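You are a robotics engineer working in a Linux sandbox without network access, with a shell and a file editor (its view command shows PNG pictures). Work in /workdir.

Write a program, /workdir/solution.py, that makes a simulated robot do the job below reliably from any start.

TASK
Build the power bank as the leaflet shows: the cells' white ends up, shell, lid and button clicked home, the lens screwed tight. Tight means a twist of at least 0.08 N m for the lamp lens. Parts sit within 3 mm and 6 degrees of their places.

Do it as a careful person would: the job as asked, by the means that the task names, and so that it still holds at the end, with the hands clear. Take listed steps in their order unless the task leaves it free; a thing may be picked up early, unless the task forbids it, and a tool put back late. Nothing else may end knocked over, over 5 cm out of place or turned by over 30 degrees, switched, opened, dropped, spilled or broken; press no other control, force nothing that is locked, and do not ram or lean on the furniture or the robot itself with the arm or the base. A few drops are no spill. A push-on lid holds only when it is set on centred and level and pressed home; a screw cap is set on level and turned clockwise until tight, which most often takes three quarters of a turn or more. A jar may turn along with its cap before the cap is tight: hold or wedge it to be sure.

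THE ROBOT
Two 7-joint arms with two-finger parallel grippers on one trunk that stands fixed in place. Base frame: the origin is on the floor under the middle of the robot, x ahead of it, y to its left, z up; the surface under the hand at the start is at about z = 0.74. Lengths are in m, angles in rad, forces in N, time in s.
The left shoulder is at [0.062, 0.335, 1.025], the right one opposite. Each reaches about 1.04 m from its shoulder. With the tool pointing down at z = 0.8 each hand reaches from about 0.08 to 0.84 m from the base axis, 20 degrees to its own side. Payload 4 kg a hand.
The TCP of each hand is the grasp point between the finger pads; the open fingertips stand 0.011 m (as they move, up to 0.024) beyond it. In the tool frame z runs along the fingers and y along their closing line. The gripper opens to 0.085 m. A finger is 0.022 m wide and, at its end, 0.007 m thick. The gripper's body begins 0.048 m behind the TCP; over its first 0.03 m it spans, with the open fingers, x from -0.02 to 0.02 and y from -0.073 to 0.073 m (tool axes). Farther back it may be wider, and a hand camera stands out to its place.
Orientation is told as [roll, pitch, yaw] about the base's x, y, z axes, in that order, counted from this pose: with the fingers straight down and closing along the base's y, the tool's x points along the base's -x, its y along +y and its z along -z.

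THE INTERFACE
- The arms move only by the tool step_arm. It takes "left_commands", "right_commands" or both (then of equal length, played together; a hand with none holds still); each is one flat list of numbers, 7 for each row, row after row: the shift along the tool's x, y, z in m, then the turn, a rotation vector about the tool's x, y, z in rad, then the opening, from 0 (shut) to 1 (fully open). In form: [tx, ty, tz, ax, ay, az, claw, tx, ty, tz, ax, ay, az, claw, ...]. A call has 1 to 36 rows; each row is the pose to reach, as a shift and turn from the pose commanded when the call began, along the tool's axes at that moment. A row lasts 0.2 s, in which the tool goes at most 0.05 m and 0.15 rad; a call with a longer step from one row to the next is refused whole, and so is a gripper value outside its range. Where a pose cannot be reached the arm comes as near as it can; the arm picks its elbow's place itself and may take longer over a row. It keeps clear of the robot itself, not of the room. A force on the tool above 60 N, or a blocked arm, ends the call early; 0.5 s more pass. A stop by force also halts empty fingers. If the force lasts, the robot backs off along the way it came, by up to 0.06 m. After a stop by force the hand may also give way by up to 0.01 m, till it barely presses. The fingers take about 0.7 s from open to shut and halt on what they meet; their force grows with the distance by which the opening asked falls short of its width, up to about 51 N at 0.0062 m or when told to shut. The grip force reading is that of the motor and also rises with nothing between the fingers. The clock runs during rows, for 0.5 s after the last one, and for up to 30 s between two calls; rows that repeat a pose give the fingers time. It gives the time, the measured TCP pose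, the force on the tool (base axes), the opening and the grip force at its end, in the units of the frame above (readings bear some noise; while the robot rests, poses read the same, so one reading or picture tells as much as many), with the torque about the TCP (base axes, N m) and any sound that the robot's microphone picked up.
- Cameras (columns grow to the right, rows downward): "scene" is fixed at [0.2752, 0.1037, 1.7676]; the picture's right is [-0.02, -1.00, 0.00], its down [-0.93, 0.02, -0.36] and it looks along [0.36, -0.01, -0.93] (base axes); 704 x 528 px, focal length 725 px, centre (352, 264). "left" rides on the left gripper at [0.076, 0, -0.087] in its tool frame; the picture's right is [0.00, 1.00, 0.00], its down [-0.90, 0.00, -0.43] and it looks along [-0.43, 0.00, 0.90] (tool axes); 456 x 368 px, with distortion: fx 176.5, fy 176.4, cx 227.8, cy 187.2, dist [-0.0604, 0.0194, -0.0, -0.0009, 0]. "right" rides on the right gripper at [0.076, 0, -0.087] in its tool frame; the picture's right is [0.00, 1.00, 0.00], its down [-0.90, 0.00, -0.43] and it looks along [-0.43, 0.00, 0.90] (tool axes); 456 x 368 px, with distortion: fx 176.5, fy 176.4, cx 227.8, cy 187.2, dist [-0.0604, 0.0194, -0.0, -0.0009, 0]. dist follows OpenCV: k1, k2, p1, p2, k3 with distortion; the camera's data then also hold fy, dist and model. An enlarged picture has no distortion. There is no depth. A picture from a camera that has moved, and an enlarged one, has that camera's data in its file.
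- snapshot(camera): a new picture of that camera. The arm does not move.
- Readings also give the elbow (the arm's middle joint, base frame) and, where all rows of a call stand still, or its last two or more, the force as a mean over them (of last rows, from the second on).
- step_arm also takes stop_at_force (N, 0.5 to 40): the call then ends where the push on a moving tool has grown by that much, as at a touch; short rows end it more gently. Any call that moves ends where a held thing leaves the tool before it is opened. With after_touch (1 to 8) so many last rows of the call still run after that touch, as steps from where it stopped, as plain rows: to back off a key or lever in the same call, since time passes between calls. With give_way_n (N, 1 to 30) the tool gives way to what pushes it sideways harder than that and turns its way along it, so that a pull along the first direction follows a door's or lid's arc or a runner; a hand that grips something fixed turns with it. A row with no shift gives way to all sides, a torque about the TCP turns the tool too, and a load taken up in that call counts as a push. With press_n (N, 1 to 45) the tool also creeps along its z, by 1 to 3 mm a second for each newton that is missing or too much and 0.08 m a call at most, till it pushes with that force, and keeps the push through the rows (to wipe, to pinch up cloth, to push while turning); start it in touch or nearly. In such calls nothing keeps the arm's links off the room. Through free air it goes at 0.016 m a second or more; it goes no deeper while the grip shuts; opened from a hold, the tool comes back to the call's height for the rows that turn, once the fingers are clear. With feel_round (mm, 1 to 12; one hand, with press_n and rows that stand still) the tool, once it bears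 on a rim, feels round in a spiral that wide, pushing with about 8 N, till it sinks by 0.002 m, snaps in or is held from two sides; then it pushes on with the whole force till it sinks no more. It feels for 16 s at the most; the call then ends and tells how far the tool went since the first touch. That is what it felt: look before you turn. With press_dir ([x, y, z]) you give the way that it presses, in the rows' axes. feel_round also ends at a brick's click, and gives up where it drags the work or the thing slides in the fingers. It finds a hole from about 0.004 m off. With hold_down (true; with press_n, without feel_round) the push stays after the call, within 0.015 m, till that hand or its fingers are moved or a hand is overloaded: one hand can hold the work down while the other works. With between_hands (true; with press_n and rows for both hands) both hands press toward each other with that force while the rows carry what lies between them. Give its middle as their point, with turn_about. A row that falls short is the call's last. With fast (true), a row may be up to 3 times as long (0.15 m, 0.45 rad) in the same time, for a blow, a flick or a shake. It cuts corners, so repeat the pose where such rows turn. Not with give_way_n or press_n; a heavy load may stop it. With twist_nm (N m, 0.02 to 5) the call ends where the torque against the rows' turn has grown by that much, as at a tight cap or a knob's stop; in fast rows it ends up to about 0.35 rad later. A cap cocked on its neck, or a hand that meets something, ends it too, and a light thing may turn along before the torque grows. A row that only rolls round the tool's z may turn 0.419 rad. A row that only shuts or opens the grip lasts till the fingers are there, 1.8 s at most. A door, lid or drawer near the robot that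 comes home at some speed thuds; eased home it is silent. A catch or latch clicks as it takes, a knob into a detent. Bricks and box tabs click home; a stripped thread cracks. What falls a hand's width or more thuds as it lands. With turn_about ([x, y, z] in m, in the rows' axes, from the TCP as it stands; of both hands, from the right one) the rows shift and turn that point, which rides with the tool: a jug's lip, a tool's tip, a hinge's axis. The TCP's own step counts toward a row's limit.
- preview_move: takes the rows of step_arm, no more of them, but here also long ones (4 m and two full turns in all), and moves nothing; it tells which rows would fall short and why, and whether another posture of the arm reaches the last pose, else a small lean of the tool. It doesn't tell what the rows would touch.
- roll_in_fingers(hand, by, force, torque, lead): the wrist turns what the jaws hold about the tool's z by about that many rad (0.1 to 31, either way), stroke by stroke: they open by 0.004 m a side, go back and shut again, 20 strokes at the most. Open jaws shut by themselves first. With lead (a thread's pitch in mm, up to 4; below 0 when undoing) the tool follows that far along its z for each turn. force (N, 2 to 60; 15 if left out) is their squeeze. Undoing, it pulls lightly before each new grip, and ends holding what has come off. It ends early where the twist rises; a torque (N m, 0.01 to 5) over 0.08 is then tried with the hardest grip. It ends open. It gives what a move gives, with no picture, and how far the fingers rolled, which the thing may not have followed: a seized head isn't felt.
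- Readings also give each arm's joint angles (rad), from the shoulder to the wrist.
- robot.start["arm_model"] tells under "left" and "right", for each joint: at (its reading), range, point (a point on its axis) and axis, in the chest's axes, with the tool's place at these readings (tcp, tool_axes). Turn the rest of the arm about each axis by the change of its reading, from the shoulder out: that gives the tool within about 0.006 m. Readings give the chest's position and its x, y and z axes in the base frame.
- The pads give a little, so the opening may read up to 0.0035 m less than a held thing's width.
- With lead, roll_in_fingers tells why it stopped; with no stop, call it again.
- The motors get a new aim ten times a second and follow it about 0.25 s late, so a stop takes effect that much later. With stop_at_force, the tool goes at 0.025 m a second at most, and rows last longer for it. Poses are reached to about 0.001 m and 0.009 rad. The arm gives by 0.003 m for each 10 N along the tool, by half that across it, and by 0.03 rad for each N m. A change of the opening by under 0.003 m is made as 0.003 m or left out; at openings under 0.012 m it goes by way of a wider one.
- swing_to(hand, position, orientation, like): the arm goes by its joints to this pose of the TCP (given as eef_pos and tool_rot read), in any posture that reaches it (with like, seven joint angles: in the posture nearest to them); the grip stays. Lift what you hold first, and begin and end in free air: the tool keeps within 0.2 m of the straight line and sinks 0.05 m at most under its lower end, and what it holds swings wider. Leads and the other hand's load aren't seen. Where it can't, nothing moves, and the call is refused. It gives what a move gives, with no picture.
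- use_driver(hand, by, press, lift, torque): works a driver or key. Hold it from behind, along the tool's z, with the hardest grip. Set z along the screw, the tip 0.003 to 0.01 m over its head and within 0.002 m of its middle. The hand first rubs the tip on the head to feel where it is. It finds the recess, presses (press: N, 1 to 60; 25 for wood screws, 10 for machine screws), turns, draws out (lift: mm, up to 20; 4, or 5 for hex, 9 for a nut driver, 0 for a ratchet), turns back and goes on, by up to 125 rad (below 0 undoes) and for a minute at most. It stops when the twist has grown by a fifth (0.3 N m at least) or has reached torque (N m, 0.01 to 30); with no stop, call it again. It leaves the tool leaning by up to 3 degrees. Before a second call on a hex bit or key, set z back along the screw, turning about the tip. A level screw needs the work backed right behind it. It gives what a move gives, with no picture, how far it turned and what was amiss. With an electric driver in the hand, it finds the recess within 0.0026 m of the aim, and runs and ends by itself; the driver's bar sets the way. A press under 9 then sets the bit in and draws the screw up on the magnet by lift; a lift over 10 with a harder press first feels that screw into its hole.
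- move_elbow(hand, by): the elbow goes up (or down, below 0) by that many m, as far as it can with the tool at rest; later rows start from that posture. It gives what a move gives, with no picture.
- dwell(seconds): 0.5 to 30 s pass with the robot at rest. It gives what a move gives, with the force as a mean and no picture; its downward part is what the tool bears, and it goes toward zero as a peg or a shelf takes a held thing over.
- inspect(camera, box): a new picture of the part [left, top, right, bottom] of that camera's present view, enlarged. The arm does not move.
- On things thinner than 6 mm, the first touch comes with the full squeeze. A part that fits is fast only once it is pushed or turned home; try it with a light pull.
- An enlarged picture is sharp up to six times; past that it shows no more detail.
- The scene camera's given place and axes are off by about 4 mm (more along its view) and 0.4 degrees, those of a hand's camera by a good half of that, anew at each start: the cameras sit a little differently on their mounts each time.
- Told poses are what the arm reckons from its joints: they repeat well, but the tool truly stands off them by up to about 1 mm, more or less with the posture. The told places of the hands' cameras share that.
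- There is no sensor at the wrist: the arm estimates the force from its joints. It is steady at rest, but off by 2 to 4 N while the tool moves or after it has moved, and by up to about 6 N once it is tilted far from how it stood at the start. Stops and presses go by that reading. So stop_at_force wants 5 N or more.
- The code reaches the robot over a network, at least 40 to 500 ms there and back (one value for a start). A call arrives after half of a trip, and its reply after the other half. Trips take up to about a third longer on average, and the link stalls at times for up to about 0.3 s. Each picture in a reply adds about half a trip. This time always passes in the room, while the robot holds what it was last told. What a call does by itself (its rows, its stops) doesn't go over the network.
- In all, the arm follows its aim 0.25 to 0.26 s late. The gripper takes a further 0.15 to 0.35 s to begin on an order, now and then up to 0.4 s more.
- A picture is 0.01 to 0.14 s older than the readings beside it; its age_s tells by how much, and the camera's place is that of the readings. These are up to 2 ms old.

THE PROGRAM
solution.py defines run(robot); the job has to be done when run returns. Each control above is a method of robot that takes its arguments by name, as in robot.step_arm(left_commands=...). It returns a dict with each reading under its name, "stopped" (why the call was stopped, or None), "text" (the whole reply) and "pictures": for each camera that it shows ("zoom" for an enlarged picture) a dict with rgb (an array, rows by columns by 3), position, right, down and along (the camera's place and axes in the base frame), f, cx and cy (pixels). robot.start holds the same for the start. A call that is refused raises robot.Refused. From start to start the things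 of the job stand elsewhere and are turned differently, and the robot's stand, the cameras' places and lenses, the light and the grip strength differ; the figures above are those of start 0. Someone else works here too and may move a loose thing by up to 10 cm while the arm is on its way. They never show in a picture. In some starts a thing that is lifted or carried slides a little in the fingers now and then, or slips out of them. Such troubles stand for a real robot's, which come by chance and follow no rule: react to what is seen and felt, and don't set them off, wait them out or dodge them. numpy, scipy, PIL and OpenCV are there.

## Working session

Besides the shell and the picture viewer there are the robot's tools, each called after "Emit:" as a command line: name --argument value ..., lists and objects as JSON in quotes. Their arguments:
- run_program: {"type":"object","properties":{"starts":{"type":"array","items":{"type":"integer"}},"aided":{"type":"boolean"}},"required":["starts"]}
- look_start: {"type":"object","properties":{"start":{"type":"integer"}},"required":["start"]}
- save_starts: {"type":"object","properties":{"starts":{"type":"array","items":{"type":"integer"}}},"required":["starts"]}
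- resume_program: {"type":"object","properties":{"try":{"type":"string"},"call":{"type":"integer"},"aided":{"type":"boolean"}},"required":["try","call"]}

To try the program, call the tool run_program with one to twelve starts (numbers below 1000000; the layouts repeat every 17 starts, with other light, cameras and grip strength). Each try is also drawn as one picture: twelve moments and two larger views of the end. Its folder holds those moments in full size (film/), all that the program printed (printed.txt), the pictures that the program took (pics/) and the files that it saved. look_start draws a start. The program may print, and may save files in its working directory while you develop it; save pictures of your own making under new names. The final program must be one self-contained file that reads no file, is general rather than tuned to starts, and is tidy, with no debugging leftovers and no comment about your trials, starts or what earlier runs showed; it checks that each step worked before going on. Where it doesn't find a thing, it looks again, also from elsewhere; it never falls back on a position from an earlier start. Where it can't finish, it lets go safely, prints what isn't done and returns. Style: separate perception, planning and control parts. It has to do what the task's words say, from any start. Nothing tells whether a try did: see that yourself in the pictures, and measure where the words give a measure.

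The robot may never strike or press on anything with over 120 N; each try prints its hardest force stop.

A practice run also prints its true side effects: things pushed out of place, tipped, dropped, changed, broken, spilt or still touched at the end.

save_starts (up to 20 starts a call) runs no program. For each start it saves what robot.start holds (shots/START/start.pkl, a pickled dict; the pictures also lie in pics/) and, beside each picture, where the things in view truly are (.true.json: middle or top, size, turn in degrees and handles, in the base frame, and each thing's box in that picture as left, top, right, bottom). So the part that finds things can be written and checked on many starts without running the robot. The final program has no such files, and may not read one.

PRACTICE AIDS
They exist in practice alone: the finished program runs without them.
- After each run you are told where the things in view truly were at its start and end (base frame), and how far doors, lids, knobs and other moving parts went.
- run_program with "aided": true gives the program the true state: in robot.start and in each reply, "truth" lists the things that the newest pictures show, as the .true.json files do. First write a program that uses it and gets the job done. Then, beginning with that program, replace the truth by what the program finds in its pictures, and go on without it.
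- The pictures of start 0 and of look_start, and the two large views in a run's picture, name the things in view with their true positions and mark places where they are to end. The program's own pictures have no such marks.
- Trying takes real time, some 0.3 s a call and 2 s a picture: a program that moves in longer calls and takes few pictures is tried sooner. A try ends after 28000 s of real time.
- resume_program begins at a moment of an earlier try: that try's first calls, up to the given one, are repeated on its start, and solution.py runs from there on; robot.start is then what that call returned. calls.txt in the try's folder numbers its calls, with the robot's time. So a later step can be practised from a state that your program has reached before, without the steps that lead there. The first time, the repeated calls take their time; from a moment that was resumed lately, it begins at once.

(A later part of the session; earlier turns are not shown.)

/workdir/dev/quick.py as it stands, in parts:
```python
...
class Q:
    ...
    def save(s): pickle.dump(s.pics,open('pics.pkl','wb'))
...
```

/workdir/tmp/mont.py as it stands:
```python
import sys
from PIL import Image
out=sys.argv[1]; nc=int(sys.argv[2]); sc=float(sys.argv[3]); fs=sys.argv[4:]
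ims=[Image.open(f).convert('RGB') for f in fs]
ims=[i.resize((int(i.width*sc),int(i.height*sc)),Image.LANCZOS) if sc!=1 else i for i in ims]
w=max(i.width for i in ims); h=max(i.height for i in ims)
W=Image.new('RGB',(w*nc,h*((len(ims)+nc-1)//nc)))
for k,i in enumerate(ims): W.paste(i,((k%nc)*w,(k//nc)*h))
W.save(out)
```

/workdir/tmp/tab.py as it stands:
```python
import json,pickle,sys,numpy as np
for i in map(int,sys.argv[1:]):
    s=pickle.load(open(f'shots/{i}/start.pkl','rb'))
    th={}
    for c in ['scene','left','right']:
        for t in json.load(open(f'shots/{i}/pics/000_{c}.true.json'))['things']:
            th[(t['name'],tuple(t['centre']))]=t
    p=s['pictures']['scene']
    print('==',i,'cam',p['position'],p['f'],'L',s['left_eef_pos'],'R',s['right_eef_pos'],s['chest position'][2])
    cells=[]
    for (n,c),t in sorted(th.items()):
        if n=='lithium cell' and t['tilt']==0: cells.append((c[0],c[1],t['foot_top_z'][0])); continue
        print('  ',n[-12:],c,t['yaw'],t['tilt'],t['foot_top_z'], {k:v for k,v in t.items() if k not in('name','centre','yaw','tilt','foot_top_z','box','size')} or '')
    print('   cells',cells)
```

```bash
cd /workdir; D=$(ls -d runs/* | tail -1); grep -v "^go" $D/printed.txt | cut -c1-100; cat > tmp/pk.py <<'E'
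import sys,pickle
from PIL import Image
import numpy as np
P=pickle.load(open(sys.argv[1]+'/pics.pkl','rb')); out=sys.argv[2]; nc=int(sys.argv[3]); idx=list(map(int,sys.argv[4:])) or range(len(P))
ims=[Image.fromarray(P[i]['pic']['rgb']) for i in idx]
w=max(i.width for i in ims); h=max(i.height for i in ims)
W=Image.new('RGB',(w*nc,h*((len(ims)+nc-1)//nc)))
for k,i in enumerate(ims): W.paste(i,((k%nc)*w,(k//nc)*h))
W.save(out)
E
python3 tmp/pk.py $D tmp/a.png 2 0 1 2 3 4 5;  python3 tmp/pk.py $D tmp/b.png 2 6 7 8 9 10 11
```

```text
szoom 0 holder 7.54 times
szoom 1 cover 7.54 times
szoom 2 cell 5.03 times
szoom 3 button 11.93 time
szoom 4 leaflet 1.96 times
szoom 5 grip open 1.76 times
szoom 6 grip 21 3.59 times
szoom 7 grip side 1.76 times
zoom 8 cover in hand 2.93 times; it has an f, cx and cy of its own (373, 456, 3) 516.4 229.9 94.6 re
szoom 9 cover 4.43 times
zoom 10 lid in hand 2.93 times; it has an f, cx and cy of its own (373, 456, 3) 516.4 229.9 94.6 rea
szoom 11 lid 5.13 times
```

View /workdir/tmp/a.png

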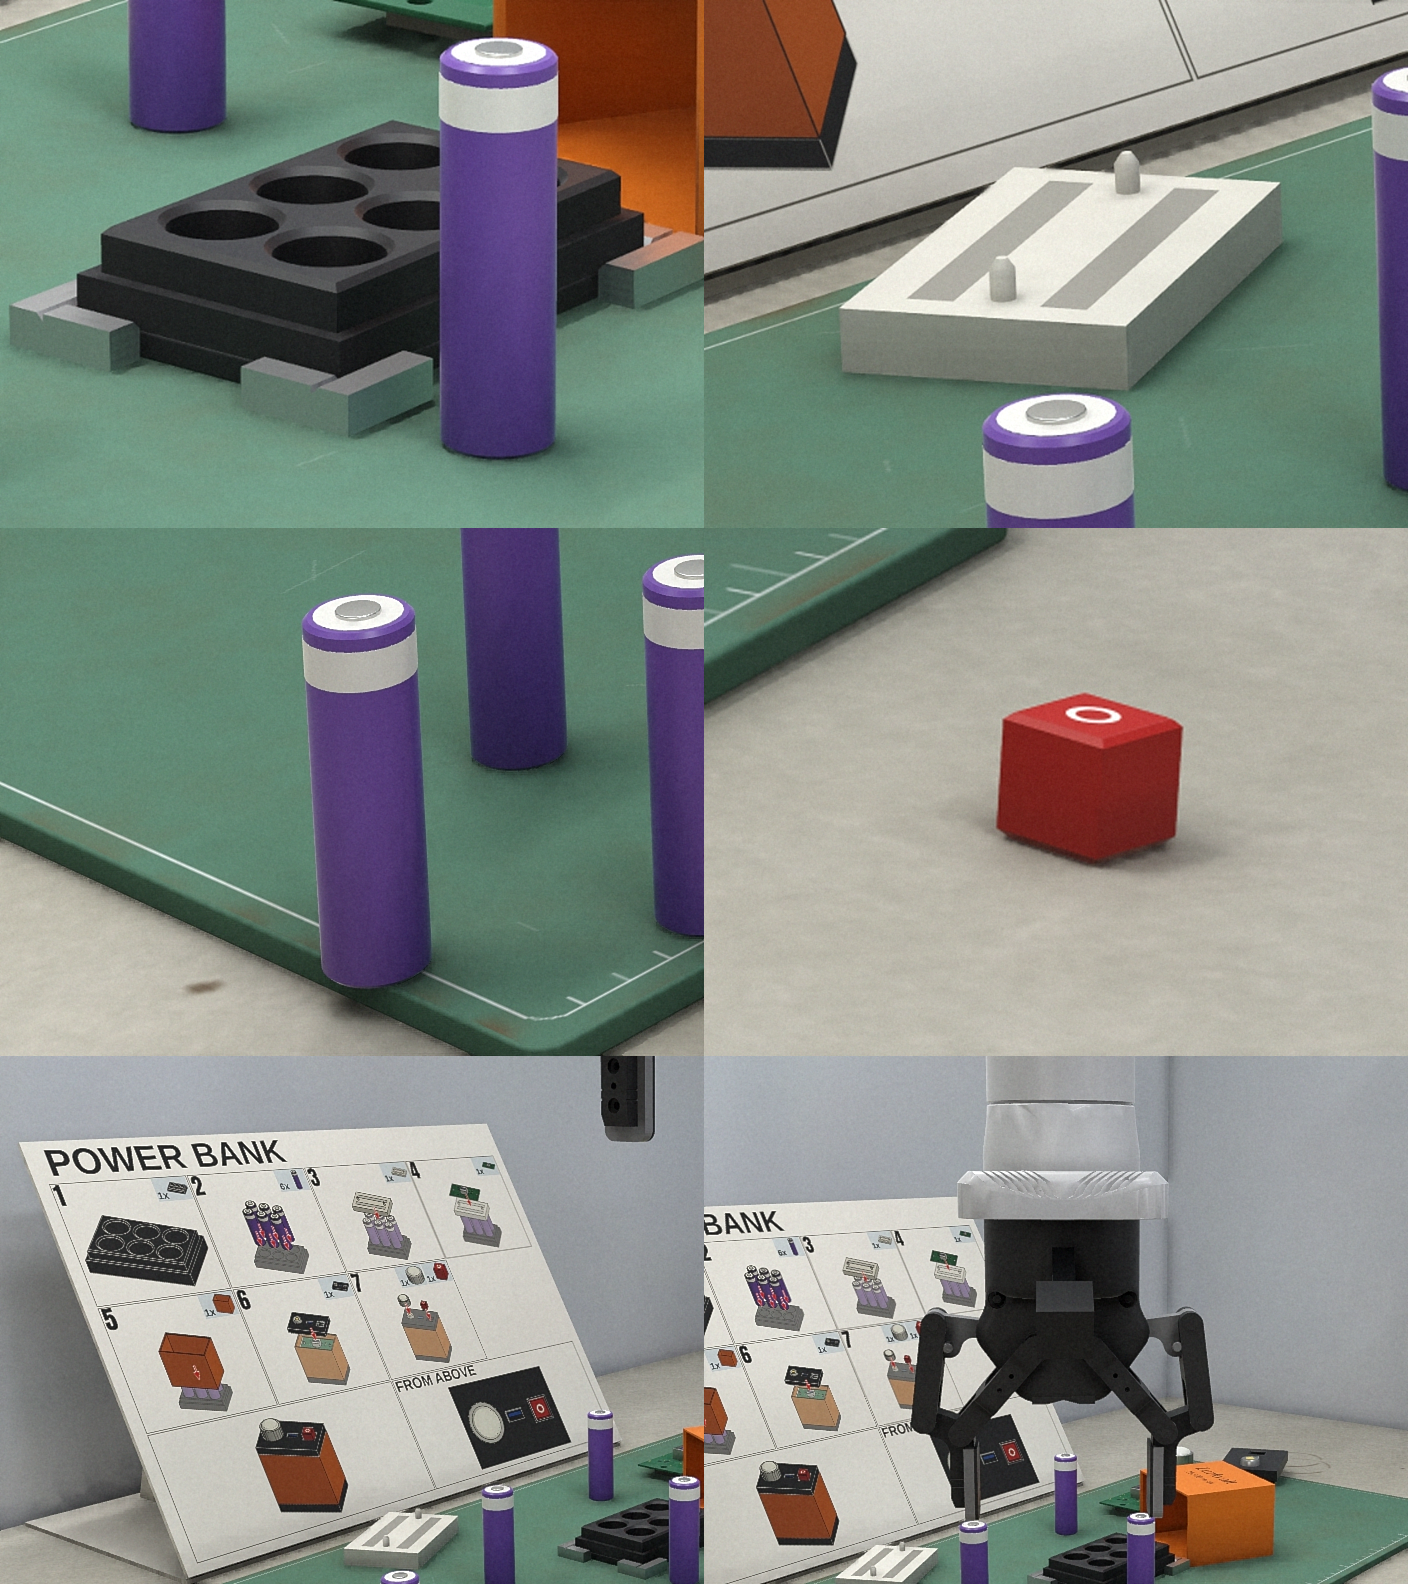

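View /workdir/tmp/b.png

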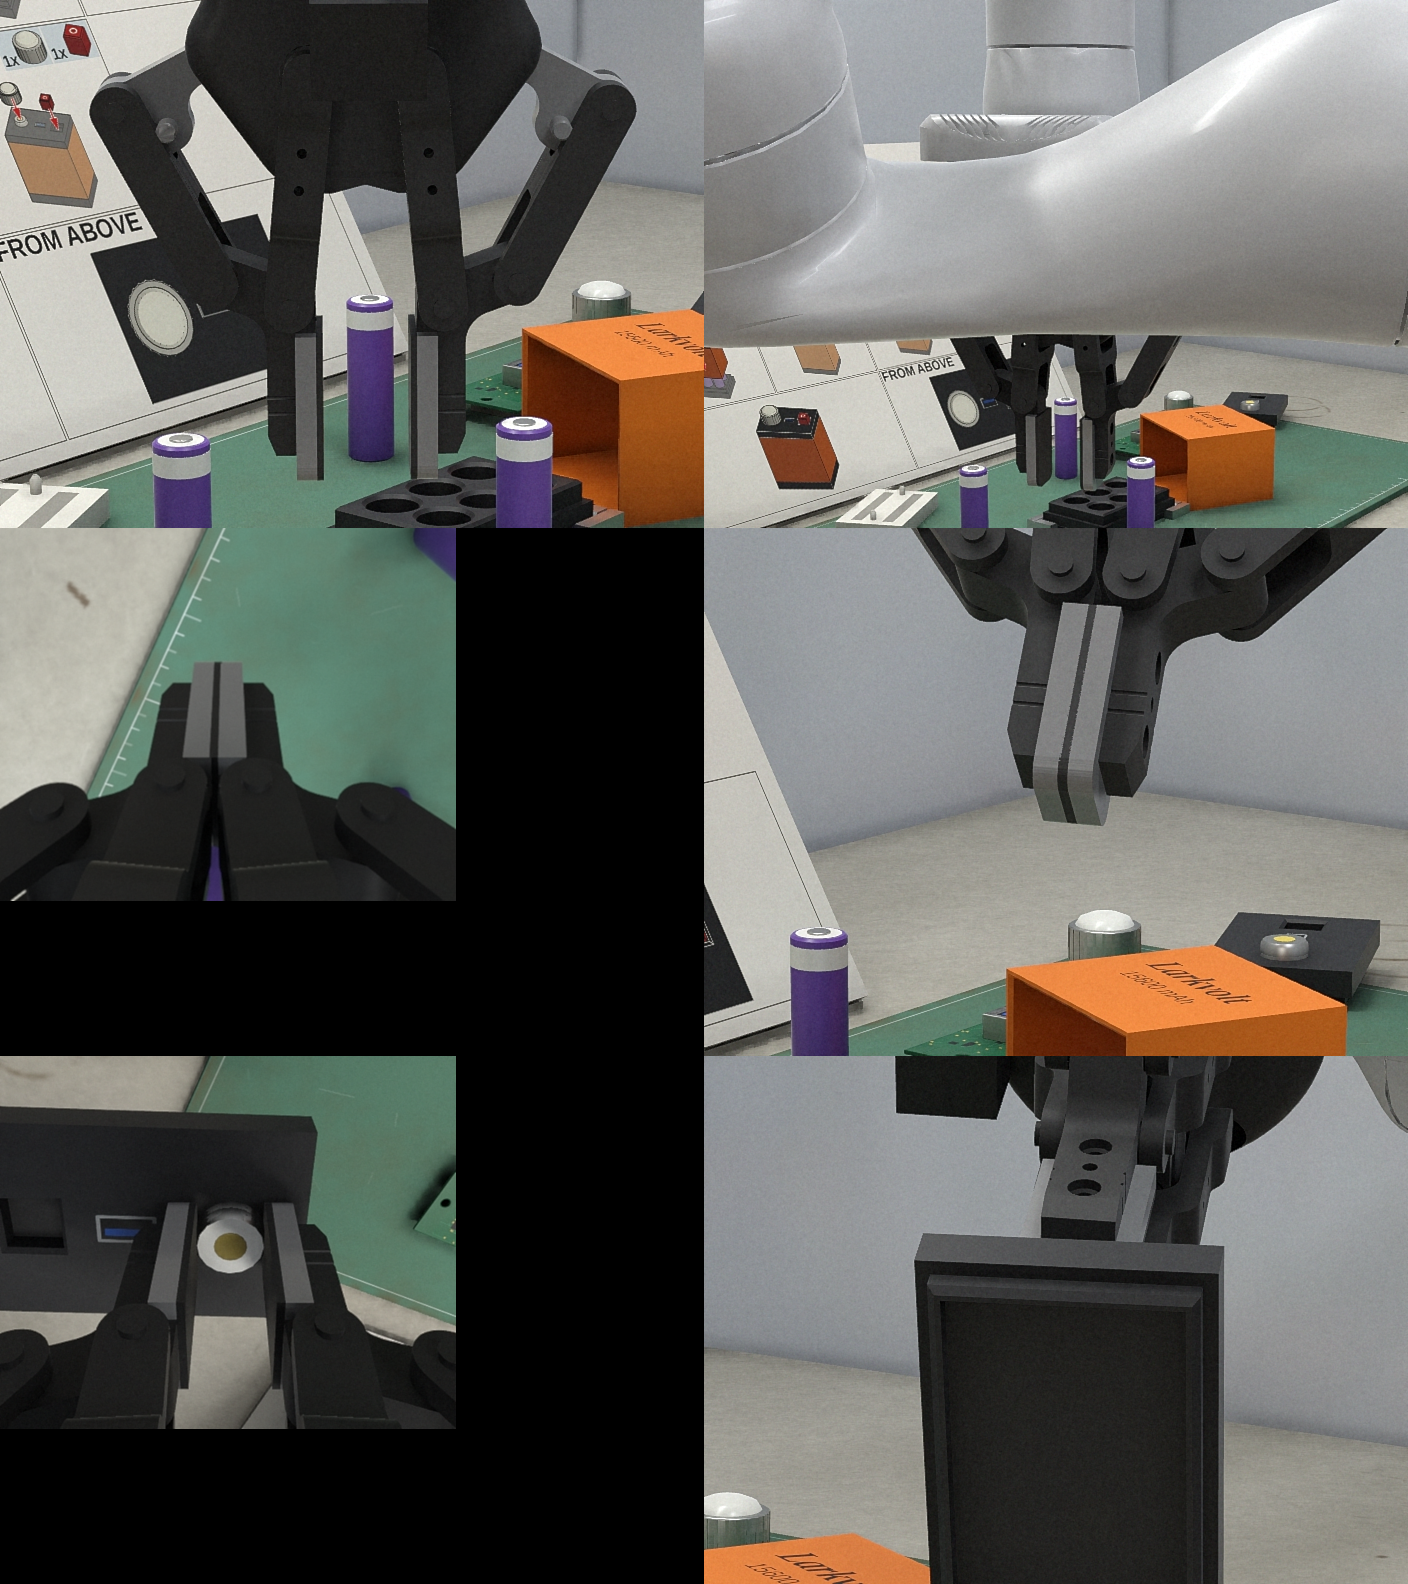

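```bash
cd /workdir; D=$(ls -d runs/* | tail -1); grep "^go" $D/printed.txt | sed 's/np.float64//g; s/real.*//' | cut -c1-190 | head -22; python3 -c "
import pickle
for i in range(17):
    s=pickle.load(open(f'shots/{i}/start.pkl','rb')); print(i,s['left_joint angles'],s['right_joint angles'])
"
```

```text
go right [0.45, -0.35, 1.05] -> [0.4498, -0.3507, 1.0503] [0.0, 0.0, -0.002] None [-0.452, 0.243, -0.504, 1.599, 0.12, 1.33, 3.072] w 0.0853 F [1.6, 1.1, -0.6] 
go left [0.5  0.3  0.93] -> [0.4997, 0.3004, 0.9295] [0.002, -0.002, -0.855] None [-0.684, 0.965, -1.508, 1.681, 0.972, 1.456, 3.056] w 0.0853 F [-0.1, -0.1, -0.5] 
go left [0.5  0.3  0.88] -> [0.4998, 0.2996, 0.8799] [0.002, 0.0, -0.853] None [-0.668, 1.023, -1.435, 1.752, 1.047, 1.361, 3.005] w 0.0853 F [1.0, 0.8, -0.4] 
go left None -> [0.4999, 0.2996, 0.8802] [0.002, 0.0, -0.853] None [-0.668, 1.023, -1.436, 1.752, 1.045, 1.361, 3.007] w 0.0212 F [1.0, 0.8, -0.4] 
go left [0.5  0.3  0.88] -> [0.4995, 0.2992, 0.88] [-0.002, 0.0, -1.166] None [-0.546, 1.55, -2.063, 1.752, 1.449, 2.051, 3.065] w 0.0212 F [-0.5, 0.9, 0.8] 
go left [0.772, 0.179, 0.88] -> [0.5038, 0.2957, 0.8802] [0.007, 0.004, -1.157] None [-0.536, 1.543, -2.054, 1.744, 1.459, 2.044, 3.058] w 0.0653 F [-1.6, 0.4, -0.3] 
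go left [0.772, 0.179, (0.7996671221512762)] -> [0.5097, 0.2912, 0.8773] [0.007, 0.004, -1.148] None [-0.517, 1.555, -2.056, 1.724, 1.48, 2.051, 3.058] w 0.0653 F [-0.5, 0.7, 0.2] 
go left [0.772, 0.179, (0.7696671221512762)] -> [0.5163, 0.2862, 0.8743] [0.014, 0.0, -1.139] None [-0.501, 1.564, -2.056, 1.712, 1.504, 2.051, 3.054] w 0.0653 F [-0.4, 0.6, -0.3] 
go left None -> [0.5163, 0.286, 0.874] [0.014, 0.0, -1.139] None [-0.501, 1.564, -2.056, 1.712, 1.504, 2.051, 3.054] w 0.0 F [-0.2, 0.6, 0.0] 
go left [0.772, 0.179, 0.88] -> [0.5198, 0.2847, 0.8751] [0.014, 0.0, -1.139] None [-0.496, 1.56, -2.053, 1.698, 1.508, 2.049, 3.063] w 0.0 F [-2.8, 1.9, -0.9] 
go left [0.45 0.28 0.98] -> [0.4498, 0.2794, 0.9796] [0.014, 0.0, -1.139] None [-0.63, 1.155, -1.958, 1.752, 1.089, 1.843, 3.011] w 0.0 F [0.7, 0.3, -0.2] 
go left [0.45 0.28 0.93] -> [0.4478, 0.2795, 0.951] [0.054, 0.663, -1.108] None [-0.15, 1.028, -1.302, 1.491, 0.988, 2.049, 3.058] w 0.0 F [1.5, 1.0, -2.5] 
go left [0.45 0.28 0.98] -> [0.4501, 0.28, 0.9797] [0.018, -0.002, -1.138] None [-0.661, 1.096, -1.895, 1.756, 1.052, 1.766, 3.056] w 0.0 F [0.3, 0.1, -0.4] 
go left [0.772, 0.179, 0.88] -> [0.5282, 0.2536, 0.9536] [0.009, -0.002, -1.128] None [-0.422, 1.375, -2.054, 1.532, 1.381, 2.051, 3.065] w 0.0 F [-1.2, 0.7, 0.6] 
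go left [0.772, 0.179, (0.7896671221512762)] -> [0.5347, 0.2509, 0.9487] [0.01, -0.004, -1.119] None [-0.408, 1.389, -2.053, 1.52, 1.403, 2.053, 3.067] w 0.0 F [-1.1, 0.4, 0.3] 
go left [0.772, 0.179, (0.7701671221512761)] -> [0.5404, 0.2478, 0.9428] [0.019, -0.002, -1.11] None [-0.396, 1.401, -2.049, 1.515, 1.431, 2.051, 3.063] w 0.0 F [-1.2, -0.5, 0.2] 
go left None -> [0.5403, 0.2478, 0.9426] [0.019, -0.002, -1.11] None [-0.396, 1.401, -2.049, 1.515, 1.431, 2.051, 3.063] w 0.0653 F [-1.2, -0.5, 0.2] 
go left [0.772, 0.179, 0.88] -> [0.5432, 0.2458, 0.941] [0.019, -0.002, -1.11] None [-0.391, 1.403, -2.044, 1.506, 1.436, 2.047, 3.068] w 0.0653 F [-0.3, 0.5, 0.4] 
go left [0.5, 0.3, 1.0] -> [0.498, 0.2993, 0.9987] [0.023, -0.005, -1.101] None [-0.557, 1.267, -2.086, 1.58, 1.246, 2.054, 3.065] w 0.0653 F [-0.3, 0.1, -0.7] 
go left [0.35, 0.55, 1.15] -> [0.4981, 0.2992, 0.9986] [0.023, -0.005, -1.101] None [-0.557, 1.267, -2.086, 1.58, 1.248, 2.054, 3.065] w 0.0653 F [-0.2, 0.2, -0.7] 
go right [0.722, -0.239, 0.9] -> [0.5079, -0.3146, 1.0187] [-0.002, 0.0, 0.424] stopped in row 5 (right hand): the arm was blocked (upper arm on something outside); the commanded pose is now
go right [0.722, -0.239, (0.7992628931460937)] -> [0.7221, -0.2389, 0.7987] [-0.002, 0.0, 0.424] None [-0.136, 1.251, -0.946, 0.812, 0.901, 1.384, 3.061] w 0.0725 F [1.7, 0.0, 1.7] 
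0 [0.449, 0.34, 0.707, 1.625, -0.229, 1.262, -2.843] [0.278, 0.391, -0.417, 1.33, 0.155, 1.454, 2.457]
1 [-0.155, 0.237, -0.677, 1.52, 0.15, 1.436, 2.609] [0.005, 0.372, -0.696, 1.445, 0.237, 1.41, 2.436]
2 [-0.148, 0.576, -0.848, 1.353, 0.428, 1.4, 2.45] [-0.473, 0.548, -1.147, 1.447, 0.499, 1.461, 2.473]
3 [2.155, -0.815, 1.356, 1.627, 0.799, 1.689, 2.367] [0.318, 0.398, -0.37, 1.339, 0.141, 1.429, 2.459]
4 [0.265, 0.401, -0.447, 1.34, 0.173, 1.436, 2.438] [-0.557, 0.52, -1.215, 1.417, 0.49, 1.532, 2.512]
5 [-0.024, 0.234, -0.529, 1.499, 0.117, 1.442, 2.632] [-0.269, 0.538, -0.848, 1.517, 0.412, 1.274, 2.51]
6 [-0.099, 0.515, -0.726, 1.316, 0.337, 1.433, 2.536] [-0.429, 0.546, -1.056, 1.504, 0.48, 1.37, 2.48]
7 [-0.124, 0.326, -0.424, 1.492, 0.136, 1.351, 2.831] [-0.168, 0.304, -0.791, 1.475, 0.215, 1.452, 2.515]
8 [-0.314, 0.379, -0.698, 1.529, 0.246, 1.325, 2.731] [0.098, 0.38, -0.602, 1.436, 0.216, 1.391, 2.438]
9 [-0.279, 0.449, -0.744, 1.541, 0.312, 1.272, 2.635] [-0.138, 0.555, -0.824, 1.328, 0.403, 1.428, 2.477]
10 [-0.41, 0.7, -1.227, 1.497, 0.661, 1.408, 2.295] [-0.567, 0.632, -1.312, 1.515, 0.613, 1.463, 2.377]
11 [-0.141, 0.375, -0.496, 1.538, 0.185, 1.274, 2.765] [-0.232, 0.546, -0.887, 1.401, 0.422, 1.391, 2.484]
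12 [2.382, -0.798, 1.456, 1.607, 0.792, 1.627, 2.222] [-0.103, 0.335, -0.766, 1.468, 0.232, 1.431, 2.475]
13 [-0.604, 0.6, -1.18, 1.482, 0.557, 1.429, 2.548] [0.169, 0.354, -0.492, 1.396, 0.166, 1.433, 2.485]
14 [-0.442, 0.335, -0.812, 1.426, 0.241, 1.482, 2.777] [0.318, 0.401, -0.374, 1.358, 0.143, 1.407, 2.456]
15 [-0.553, 0.365, -0.962, 1.464, 0.298, 1.466, 2.733] [-0.005, 0.37, -0.714, 1.431, 0.243, 1.429, 2.433]
16 [-0.066, 0.393, -0.478, 1.403, 0.18, 1.388, 2.728] [-0.372, 0.585, -1.077, 1.447, 0.513, 1.412, 2.428]
```

```bash
cd /workdir; D=$(ls -d runs/* | tail -1); grep "blocked" $D/printed.txt | cut -c150-400; cat > tmp/bp.py <<'E'
import pickle,numpy as np
def cam(i): return pickle.load(open(f'shots/{i}/start.pkl','rb'))['pictures']['scene']
def bp(c,u,v,z=0.74):
    d=c['along']+c['right']*(u-c['cx'])/c['f']+c['down']*(v-c['cy'])/c['f']
    return (c['position']+d*(z-c['position'][2])/d[2]).round(3)
E
python3 -c "
import sys; sys.path.insert(0,'tmp')
from bp import *
c=cam(6); print('mat .66 .08; table corner',bp(c,600,68),bp(c,697,425),'front',bp(c,100,520),'leaflet foot',bp(c,228,200),bp(c,422,172),'top',bp(c,197,70,1.005),bp(c,420,40,1.005),'wall foot',bp(c,300,105),'left stuff',bp(c,80,330),bp(c,90,500),bp(c,45,235),bp(c,42,200))
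c=cam(2); print('mat .61 -.07; table corner',bp(c,625,58),bp(c,680,440),'leaflet foot',bp(c,268,153),bp(c,478,150),'top',bp(c,255,13,1.005),bp(c,494,7,1.005))
c=cam(0); print('mat .66 .13',bp(c,223,166),bp(c,490,156), 'corner',bp(c,690,52))
c=cam(13); print('mat .61 .08',bp(c,137,243),bp(c,373,163),bp(c,78,106,1.005),bp(c,335,3,1.005))
"; python3 -c "
import pickle
P=pickle.load(open('$D/pics.pkl','rb'))
for t in P[4]['truth']:
    if 'leaf' in t['name']: print(t)
"; cat $D/calls.txt | tail -22 | cut -c1-200
```

```text
thing outside); the commanded pose is now the measured one [-0.632, 0.595, -1.131, 1.482, 0.541, 1.407, 3.046] w 0.0725 F [1.6, -1.2, -0.1] real 1.5 []
mat .66 .08; table corner [ 1.034 -0.53   0.74 ] [ 0.236 -0.52   0.74 ] front [0.232 0.632 0.74 ] leaflet foot [0.838 0.333 0.74 ] [ 0.841 -0.087  0.74 ] top [0.988 0.333 1.005] [ 0.991 -0.085  1.005] wall foot [1.041 0.153 0.74 ] left stuff [0.601 0.656 0.74 ] [0.27  0.649 0.74 ] [0.815 0.721 0.74 ] [0.896 0.725 0.74 ]
mat .61 -.07; table corner [ 0.983 -0.679  0.74 ] [ 0.197 -0.691  0.74 ] leaflet foot [0.78  0.074 0.74 ] [ 0.779 -0.355  0.74 ] top [0.928 0.069 1.005] [ 0.932 -0.347  1.005]
mat .66 .13 [0.84  0.296 0.74 ] [ 0.848 -0.132  0.74 ] corner [ 1.041 -0.492  0.74 ]
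mat .61 .08 [0.842 0.384 0.74 ] [ 0.79  -0.072  0.74 ] [0.939 0.347 1.005] [ 0.937 -0.074  1.005]
24 28.3 s step_arm
25 29.3 s step_arm
26 30.4 s step_arm
27 33.3 s step_arm
28 34.3 s step_arm
29 35.9 s step_arm
30 36.9 s step_arm
31 39.4 s step_arm
32 42.0 s step_arm
33 43.6 s step_arm
34 45.5 s step_arm
35 47.1 s step_arm
36 47.3 s inspect
37 51.0 s step_arm
38 53.7 s step_arm
39 53.9 s inspect
40 56.8 s step_arm
41 59.3 s step_arm
42 60.3 s step_arm
43 61.2 s step_arm
44 64.0 s step_arm
45 64.9 s step_arm
```

View /workdir/runs/004_start8/film.png

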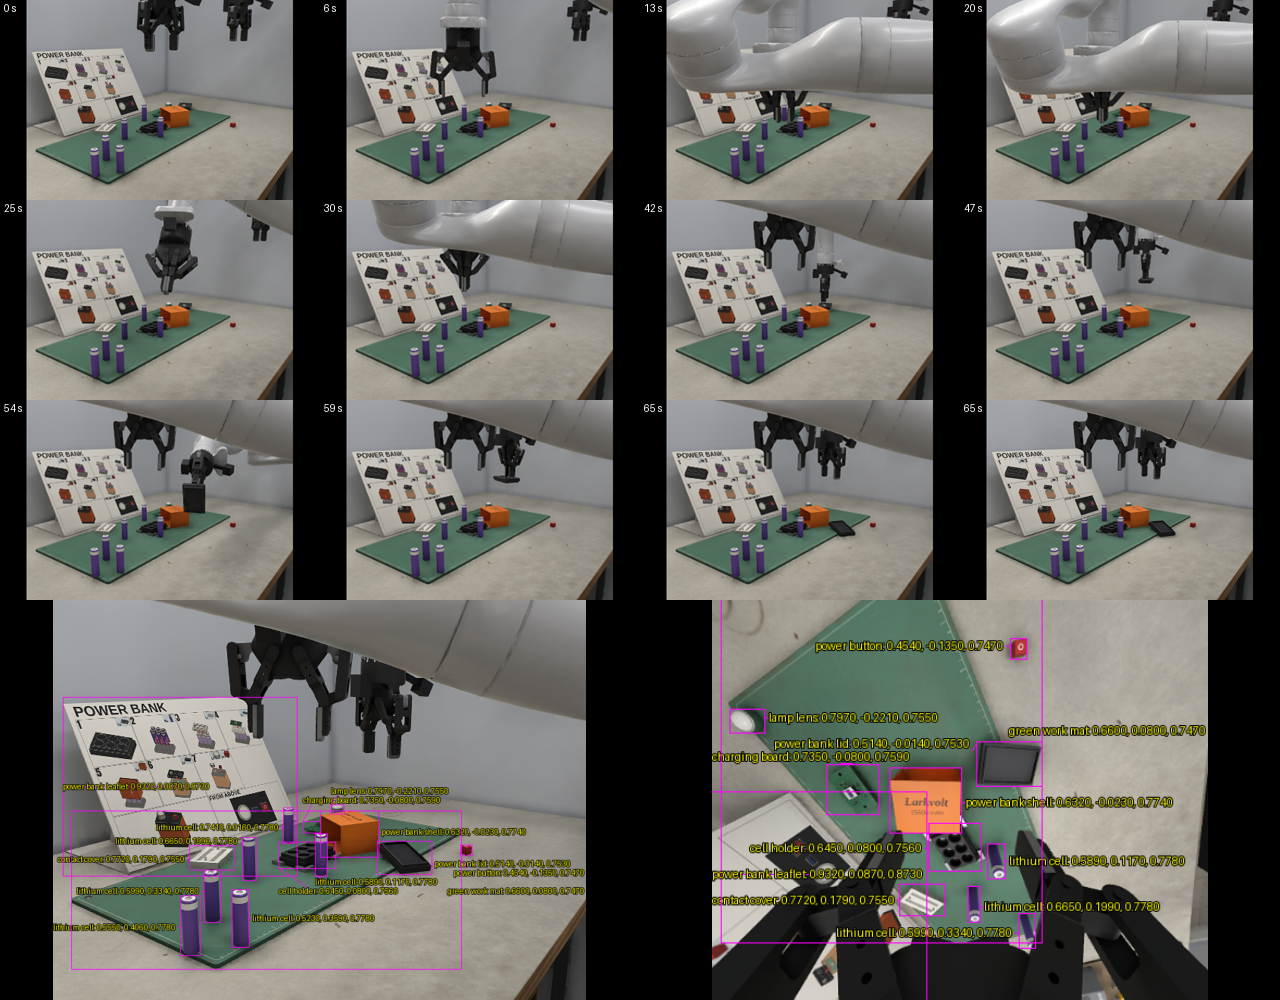

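```bash
cd /workdir; mkdir -p src
cat > build.py <<'E'
import sys,glob
parts=[open(f).read().strip('\n') for f in sorted(glob.glob('/workdir/src/*.py'))]
parts+=[open(f).read().strip('\n') for f in sys.argv[1:]]
text='\n\n\n'.join(parts)+'\n'
compile(text,'solution.py','exec')
open('/workdir/solution.py','w').write(text)
open('/workdir/lib.py','w').write(text)
print(len(text.splitlines()),'lines')
E
cat > src/a_geometry.py <<'E'
"""Builds the power bank: cells, contact cover, board, shell, lid, lens and button.

Perception finds the parts by colour and fits their known shapes to the edges in the hand cameras'
pictures. Planning picks arm, grip and set-down places that are in reach and clear of everything else.
Control carries that out with guarded moves and checks every step by sight, touch and sound.
Poses are 4 x 4 matrices, lengths are in metres.
"""
import itertools
from dataclasses import dataclass, field

import cv2
import numpy as np
from scipy.optimize import least_squares
from scipy.spatial.transform import Rotation

MM = 0.001
DEG = np.pi / 180
X, Y, Z = np.eye(3)
TOOL_DOWN = np.diag([-1.0, 1.0, -1.0])


class Trouble(Exception):
    """A step did not work out."""


# ======================================================================================== geometry

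def unit(v):
    return np.asarray(v, float) / np.linalg.norm(v)


def turn(vector):
    """Rotation matrix of a rotation vector."""
    return cv2.Rodrigues(np.asarray(vector, float))[0]


def turn_vector(rotation):
    return Rotation.from_matrix(rotation).as_rotvec()


def turn_onto(a, b):
    """The least rotation that takes direction a to direction b."""
    axis = np.cross(a, b)
    if np.linalg.norm(axis) < 1e-9:
        return np.eye(3) if np.dot(a, b) > 0 else turn(np.pi * unit(np.cross(a, [0.6, 0.8, 0.1])))
    return turn(unit(axis) * angle_between(a, b))


def angle_between(a, b):
    return float(np.arctan2(np.linalg.norm(np.cross(a, b)), np.dot(a, b)))


def wrap(angle):
    return (angle + np.pi) % (2 * np.pi) - np.pi


def make_pose(position=(0, 0, 0), rotation=None):
    pose = np.eye(4)
    pose[:3, 3] = position
    if rotation is not None:
        pose[:3, :3] = rotation
    return pose


def inverse(pose):
    return make_pose(-pose[:3, :3].T @ pose[:3, 3], pose[:3, :3].T)


def apply(pose, points):
    return np.asarray(points, float) @ pose[:3, :3].T + pose[:3, 3]


def shifted(pose, shift):
    """The pose moved along the axes of the frame that it is given in."""
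    return make_pose(pose[:3, 3] + shift, pose[:3, :3])


def nudged(pose, step):
    """The pose after a shift and a turn (six numbers) along its own axes."""
    return pose @ make_pose(step[:3], turn(step[3:]))


def difference(a, b):
    """The step that nudges pose a into pose b."""
    relative = inverse(a) @ b
    return np.r_[relative[:3, 3], turn_vector(relative[:3, :3])]


def tool_down(position, yaw=0.0):
    return make_pose(position, turn(yaw * Z) @ TOOL_DOWN)


def box_corners(low, high):
    return np.array(list(itertools.product(*zip(low, high))), float)
E
cat > src/d_kinematics.py <<'E'
# ======================================================================================== planning

class Kinematics:
    """One arm's joints, and the elbow-up posture in which it takes a tool pose."""

    SWIVELS = (0.0, 0.35, -0.35, 0.7, -0.7)
    LIMIT_MARGIN = np.array([0.3, 0.15, 0.3, 0.3, 0.3, 0.12, 0.3])
    ELBOW, WRIST = 3, 5

    def __init__(self, model, chest):
        self.at = np.array(model["at"])
        self.range = np.array(model["range"])
        self.points = apply(chest, model["point"])
        self.axes = np.array([unit(chest[:3, :3] @ axis) for axis in model["axis"]])
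        self.tool = chest @ make_pose(model["tcp"], Rotation.from_matrix(np.array(model["tool_axes"]).T).as_matrix())
        self.shoulder = self.points[1]
        self.hand_length = np.linalg.norm(self.tool[:3, 3] - self.points[self.WRIST])
        self.upper = np.linalg.norm(self.points[self.ELBOW] - self.shoulder)
        self.fore = np.linalg.norm(self.points[self.WRIST] - self.points[self.ELBOW])
        self._aims = {}

    def forward(self, q):
        """Tool pose, a point on each joint's axis, and the axes."""
        rotation, shift = np.eye(3), np.zeros(3)
        points, axes = np.empty((7, 3)), np.empty((7, 3))
        for k in range(7):
            points[k], axes[k] = rotation @ self.points[k] + shift, rotation @ self.axes[k]
            rotation = rotation @ turn(self.axes[k] * (q[k] - self.at[k]))
            shift = points[k] - rotation @ self.points[k]
        return make_pose(shift, rotation) @ self.tool, points, axes

    def aim(self, pose, q):
        """Joints near q that give the pose's place and z axis; the third and the last joint stay."""
        q, free = np.array(q, float), [0, 1, 3, 4, 5]
        for _ in range(30):
            tool, points, axes = self.forward(q)
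            error = np.r_[pose[:3, 3] - tool[:3, 3], 0.3 * np.cross(tool[:3, 2], pose[:3, 2])]
            if np.linalg.norm(error) < 2e-4:
                return q
            tilting = axes - np.outer(axes @ tool[:3, 2], tool[:3, 2])
            jacobian = np.c_[np.cross(axes, tool[:3, 3] - points), 0.3 * tilting][free]
            step = np.linalg.solve(jacobian @ jacobian.T + 1e-5 * np.eye(5), jacobian @ error)
            q[free] += step * min(1.0, 0.4 / np.abs(step).max())
        return None

    def rolled(self, pose, q):
        """q with the last joint turned the short way to the pose's roll, and the joints' places."""
        tool, points, axes = self.forward(q)
        roll = np.arctan2(np.cross(tool[:3, 0], pose[:3, 0]) @ axes[6], tool[:3, 0] @ pose[:3, 0])
        return np.r_[q[:6], q[6] + roll], points

    def postures(self, pose):
        """Yields joint angles, well inside their ranges, for a pose, with the joints' places."""
        reach = pose[:3, 3] - self.hand_length * pose[:3, 2] - self.shoulder
        span = np.linalg.norm(reach)
        if not 0.3 < span < self.upper + self.fore - 0.008:
            return
        bend = np.arccos((span ** 2 - self.upper ** 2 - self.fore ** 2) / (2 * self.upper * self.fore))
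        lean = np.arccos(reach[2] / span) - np.arcsin(self.fore * np.sin(bend) / span)
        heading = np.arctan2(reach[1], reach[0]) * np.sign(self.axes[0][2])
        for swivel in self.SWIVELS:
            key = (*np.round(pose[:3, 3], 3), *np.round(pose[:3, 2], 2), swivel)
            if key not in self._aims:
                self._aims[key] = self.aim(pose, [heading, lean, swivel, bend, 0, 1.2, 0])
            if self._aims[key] is None:
                continue
            q, points = self.rolled(pose, self._aims[key])
            q = wrap(q)
            inside = (q > self.range[:, 0] + self.LIMIT_MARGIN) & (q < self.range[:, 1] - self.LIMIT_MARGIN)
            if inside.all() and q[5] > 0.15:
                yield q, points
E
cat > dev/explore1.py <<'E'
import pickle,time
class Q:
    def __init__(s,robot):
        s.r=robot; s.st=dict(robot.start); s.g={'left':1.,'right':1.}; s.pics=[]
        chest=make_pose(robot.start['chest position'])
        s.k={h:Kinematics(robot.start['arm_model'][h],chest) for h in s.g}
    def pose(s,h): return make_pose(s.st[h+'_eef_pos'],Rotation.from_euler('xyz',s.st[h+'_tool_rot']).as_matrix()@TOOL_DOWN)
    def log(s,n,h,T,r,t,t0):
        s.st.update(r); d=difference(s.pose(h),T)
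        print(n,h,T[:3,3].round(3),'err',(d[:3]*1e3).round(1),(d[3:]/DEG).round(1),r['stopped'],r[h+'_joint angles'],'w',r[h+'_width'],'F',r[h+'_force'],'sim %.1f real %.1f'%(r['time']-t0,time.time()-t))
    def swing(s,h,T):
        q,pts=next(s.k[h].postures(T)); t=time.time(); t0=s.st['time']
        print('   like',q.round(3))
        r=s.r.swing_to(hand=h,position=[float(x) for x in T[:3,3]],orientation=[float(x) for x in Rotation.from_matrix(T[:3,:3]@TOOL_DOWN).as_euler('xyz')],like=[float(x) for x in q])
        s.log('swing',h,T,r,t,t0)
    def go(s,h,T=None,g=None,step=0.04,hold=1,**kw):
        if T is None: T=s.pose(h)
        if g is not None: s.g[h]=g
        d=difference(s.pose(h),T)
        n=int(max(1,np.ceil(np.linalg.norm(d[:3])/step),np.ceil(np.linalg.norm(d[3:])/0.14)))
        rows=[[*(d*k/n),s.g[h]] for k in range(1,n+1)]
        rows+=[rows[-1]]*hold
        t=time.time(); t0=s.st['time']
        r=s.r.step_arm(**{h+'_commands':[float(x) for x in np.ravel(rows)]},**kw)
        s.log('go',h,T,r,t,t0); return r
    def zoom(s,h,P,half,label=''):
        T=s.pose(h)
        A=T@make_pose([.076,0,-.087],np.array([[0,1,0],[-.9027,0,-.4303],[-.4303,0,.9027]]).T)
        v=apply(inverse(A),P); x=v[:2]/v[2]; r2=x@x
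        x=x*(1-.0604*r2+.0194*r2*r2)
        u=176.5*x+[227.8,187.2]; hw=176.5*half/v[2]
        box=[max(0,u[0]-hw*1.22),max(0,u[1]-hw),min(456,u[0]+hw*1.22),min(368,u[1]+hw)]
        r=s.r.inspect(camera=h,box=[int(b) for b in box])
        print('zoom',len(s.pics),label)
        s.pics.append(dict(pic=r['pictures']['zoom'],hand=h,pose=T,label=label,truth=r.get('truth'),w=s.st[h+'_width'])); s.save()
    def szoom(s,P,half,label=''):
        c=s.r.start['pictures']['scene']
        v=np.array([c['right'],c['down'],c['along']])@(np.array(P)-c['position'])
        u=c['f']*v[:2]/v[2]+[c['cx'],c['cy']]; hw=c['f']*half/v[2]
        box=[max(0,u[0]-hw*4/3),max(0,u[1]-hw),min(704,u[0]+hw*4/3),min(528,u[1]+hw)]
        r=s.r.inspect(camera='scene',box=[int(b) for b in box])
        print('szoom',len(s.pics),label)
        s.pics.append(dict(pic=r['pictures']['zoom'],hand='scene',pose={h:s.pose(h) for h in s.g},label=label,truth=r.get('truth'),w={h:s.st[h+'_width'] for h in s.g})); s.save()
    def save(s): pickle.dump(s.pics,open('pics.pkl','wb'))
def tip(w): return 0.011+np.sqrt(.0571**2-(w/2-.005)**2)-.0430
def run(robot):
    q=Q(robot)
    q.swing('right',tool_down([0.40,-0.33,1.05],-90*DEG))
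    P=np.array([0.5,0.3,0.93])
    q.swing('left',tool_down(P,41*DEG)); q.go('left',tool_down(P-.05*Z,41*DEG))
    q.szoom(P+[0,0,.05],0.14,'grip side')
    def show(h,label,yaw):
        T=tool_down([0.45,0.28,0.94] if h=='left' else [0.45,0.10,0.94],yaw*DEG)
        T[:3,:3]=turn_onto(-Z,unit([-0.2,0.85,-0.35]))@T[:3,:3]
        q.swing(h,T); q.szoom(apply(q.pose(h),[0,0,.02]),0.05,label)
    def take(h,xy,yaw,w,ztip,label,tilt=0,syaw=-90):
        G=tool_down([*xy,ztip],yaw*DEG)@make_pose(rotation=turn(tilt*DEG*Y))@make_pose([0,0,-tip(w)])
        up=shifted(G,0.11*Z)
        q.swing(h,up); q.go(h,shifted(G,0.05*Z),g=(w+0.016)/0.085,hold=3); q.zoom(h,[*xy,ztip],0.05,label+' before')
        q.go(h,shifted(G,0.02*Z)); q.go(h,G,step=0.01)
        q.go(h,g=0,hold=5); q.go(h,up)
        q.zoom(h,apply(q.pose(h),[0,0,.02]),0.045,label+' in hand')
        if label=='board': q.zoom(h,[0.735,-0.08,0.75],0.04,'stand'); q.szoom([0.735,-0.08,0.75],0.04,'stand')
        show(h,label,syaw)
        q.swing(h,up); q.go(h,shifted(G,0.02*Z)); q.go(h,shifted(G,0.0005*Z),step=0.01)
        q.go(h,g=(w+0.016)/0.085,hold=5); q.go(h,up)
    take('left',[0.772,0.179],-63,0.049,0.750,'cover',tilt=-10)
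    q.swing('left',tool_down([0.40,0.5,1.1],-90*DEG))
    take('right',[0.722,-0.239],114,0.056,0.752,'lid',syaw=90)
    take('right',[0.735,-0.08],90,0.016,0.758,'board',tilt=-10,syaw=90)
    take('right',[0.797,-0.221],10,0.028,0.751,'lens',tilt=-12,syaw=90)
E
python3 build.py dev/explore1.py && python3 - <<'E'
import sys,pickle,time; sys.path.insert(0,'/workdir')
from lib import *
s=pickle.load(open('shots/8/start.pkl','rb'))
K={h:Kinematics(s['arm_model'][h],make_pose(s['chest position'])) for h in('left','right')}
print(K['left'].upper,K['left'].fore,K['left'].hand_length)
def chk(h,T):
    t=time.time(); r=list(K[h].postures(T)); print(h,T[:3,3].round(3),T[:3,2].round(2),len(r),r[0][0].round(2) if r else None,r[0][1][3].round(2) if r else None,'%.3f'%(time.time()-t))
for h,xy,yaw,tilt in [('left',[0.772,0.179],-63,-10),('right',[0.722,-0.239],114,0),('right',[0.735,-0.08],90,-10),('right',[0.797,-0.221],10,-12)]:
    G=tool_down([*xy,.75],yaw*DEG)@make_pose(rotation=turn(tilt*DEG*Y))@make_pose([0,0,-.022]); chk(h,G); chk(h,shifted(G,.11*Z))
for h,yaw in(('left',-90),('right',90)):
    T=tool_down([0.45,0.28,0.94] if h=='left' else [0.45,0.10,0.94],yaw*DEG)
    T[:3,:3]=turn_onto(-Z,unit([-0.2,0.85,-0.35]))@T[:3,:3]; chk(h,T)
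chk('right',tool_down([0.40,-0.33,1.05],-90*DEG)); chk('left',tool_down([0.40,0.5,1.1],-90*DEG)); chk('left',tool_down([0.5,0.3,.93],41*DEG));chk('left',tool_down([0.5,0.3,.93],0*DEG))
for i in range(17):
    s=pickle.load(open(f'shots/{i}/start.pkl','rb')); o=[]
    for h in K:
        k=Kinematics(s['arm_model'][h],make_pose(s['chest position'])); p=s['pictures'][h]
        M=inverse(k.tool)@make_pose(p['position'],np.array([p['right'],p['down'],p['along']]).T)
        o+=[(M[:3,3]*1e3).round(1),(turn_vector(M[:3,:3])/DEG).round(1),p['f'],p['cx'],p['cy']]
    if i<5: print(i,*o)
E
```

```text
240 lines
0.42081670594214776 0.3144712546481793 0.3095004038769577
left [0.77  0.182 0.772] [ 0.08 -0.15 -0.98] 5 [ 0.14  1.21  0.    0.67 -0.16  1.16 -2.13] [0.45 0.28 1.17] 0.007
left [0.77  0.182 0.882] [ 0.08 -0.15 -0.98] 5 [ 0.14  1.12  0.    0.52 -0.14  1.4  -2.17] [0.44 0.28 1.21] 0.006
right [ 0.722 -0.239  0.772] [ 0.  0. -1.] 5 [ 0.13  1.12  0.    0.85 -0.    1.16 -1.29] [ 0.44 -0.28  1.21] 0.006
right [ 0.722 -0.239  0.882] [ 0.  0. -1.] 5 [ 0.13  1.02  0.    0.72 -0.    1.4  -1.29] [ 0.42 -0.29  1.25] 0.006
right [ 0.735 -0.084  0.772] [ 0.    0.17 -0.98] 5 [ 0.28  1.25  0.    0.59 -0.18  1.26 -1.8 ] [ 0.45 -0.23  1.16] 0.006
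right [ 0.735 -0.084  0.882] [ 0.    0.17 -0.98] 5 [ 0.28  1.17  0.    0.41 -0.17  1.52 -1.84] [ 0.43 -0.23  1.19] 0.006
right [ 0.792 -0.222  0.772] [ 0.2   0.04 -0.98] 0 None None 0.006
right [ 0.792 -0.222  0.882] [ 0.2   0.04 -0.98] 0 None None 0.006
left [0.45 0.28 0.94] [-0.21  0.9  -0.37] 3 [ 0.62  0.93  0.    1.41  0.68  1.81 -2.41] [0.34 0.14 1.28] 0.008
right [0.45 0.1  0.94] [-0.21  0.9  -0.37] 5 [ 0.32  0.81  0.    1.74 -1.42  1.21 -0.87] [ 0.35 -0.24  1.32] 0.010
right [ 0.4  -0.33  1.05] [ 0.  0. -1.] 5 [-0.    0.09  0.    1.75 -0.    1.3   1.57] [ 0.1  -0.34  1.44] 0.007
left [0.4 0.5 1.1] [ 0.  0. -1.] 5 [-0.47  0.16  0.    1.51 -0.    1.47 -1.1 ] [0.12 0.36 1.44] 0.007
left [0.5  0.3  0.93] [ 0.  0. -1.] 5 [ 0.07  0.43  0.    1.71 -0.    1.01  2.36] [0.24 0.32 1.41] 0.005
left [0.5  0.3  0.93] [ 0.  0. -1.] 1 [-0.4   0.53 -0.7   1.69  0.38  1.07  2.72] [0.25 0.42 1.39] 0.001
0 [ 76.   -0.2 -87. ] [-20.  -20.   88.4] 176.5 227.8 187.2 [ 76.1   0.2 -86.4] [-20.  -20.1  88.5] 176.5 227.8 187.2
1 [ 75.5   0.5 -87.3] [-19.9 -19.9  88.4] 176.5 227.8 187.2 [ 75.3  -0.4 -86.9] [-19.9 -19.9  88.4] 176.5 227.8 187.2
2 [ 75.8  -0.6 -87.2] [-19.9 -20.   88.4] 176.5 227.8 187.2 [ 76.1  -0.  -86.7] [-19.9 -20.   88.4] 176.5 227.8 187.2
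3 [ 75.5  -0.2 -86.9] [-20.  -19.9  88.4] 176.5 227.8 187.2 [ 76.4  -0.2 -86.3] [-20.  -19.9  88.3] 176.5 227.8 187.2
4 [ 76.1   0.7 -87.2] [-20.  -19.9  88.4] 176.5 227.8 187.2 [ 75.4   1.2 -86.3] [-20.  -19.9  88.4] 176.5 227.8 187.2
```

```bash
cd /workdir; sed -i "s/take('right',\[0.797,-0.221\],10,0.028,0.751,'lens',tilt=-12/take('right',[0.797,-0.221],190,0.028,0.751,'lens',tilt=12/" dev/explore1.py; python3 build.py dev/explore1.py; python3 - <<'E'
import sys,pickle,time; sys.path.insert(0,'/workdir')
from lib import *
for P in pickle.load(open('runs/003_start0/pics.pkl','rb')):
    p=P['pic']; T=make_pose(*P['pose'])
    M=inverse(T)@make_pose(p['position'],np.array([p['right'],p['down'],p['along']]).T)
    print(P['hand'],(M[:3,3]*1e3).round(1),(turn_vector(M[:3,:3])/DEG).round(2))
E
```

```text
240 lines
left [ 76.3   0.2 -87.3] [-19.94 -20.12  88.46]
left [ 76.3   0.4 -87.4] [-19.95 -20.13  88.44]
left [ 75.8   0.  -87.2] [-19.93 -20.09  88.45]
left [ 75.8   0.  -87.3] [-19.94 -20.1   88.45]
left [ 75.8   0.1 -87.3] [-19.94 -20.11  88.45]
left [ 75.8   0.1 -87.3] [-19.94 -20.11  88.45]
left [ 75.8   0.1 -87.3] [-19.93 -20.11  88.45]
left [ 75.8   0.  -87.3] [-19.93 -20.11  88.45]
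left [ 76.1  -0.2 -87.3] [-19.94 -20.02  88.51]
left [ 75.9   0.6 -87.1] [-19.89 -19.95  88.49]
right [ 76.1   0.5 -86.8] [-19.97 -20.06  88.45]
right [ 76.3   0.2 -86.7] [-19.97 -20.03  88.46]
right [ 76.6   0.3 -86.4] [-19.94 -20.04  88.47]
right [ 76.    0.3 -87. ] [-19.94 -20.04  88.45]
right [ 76.2   0.4 -86.9] [-19.91 -20.05  88.44]
```

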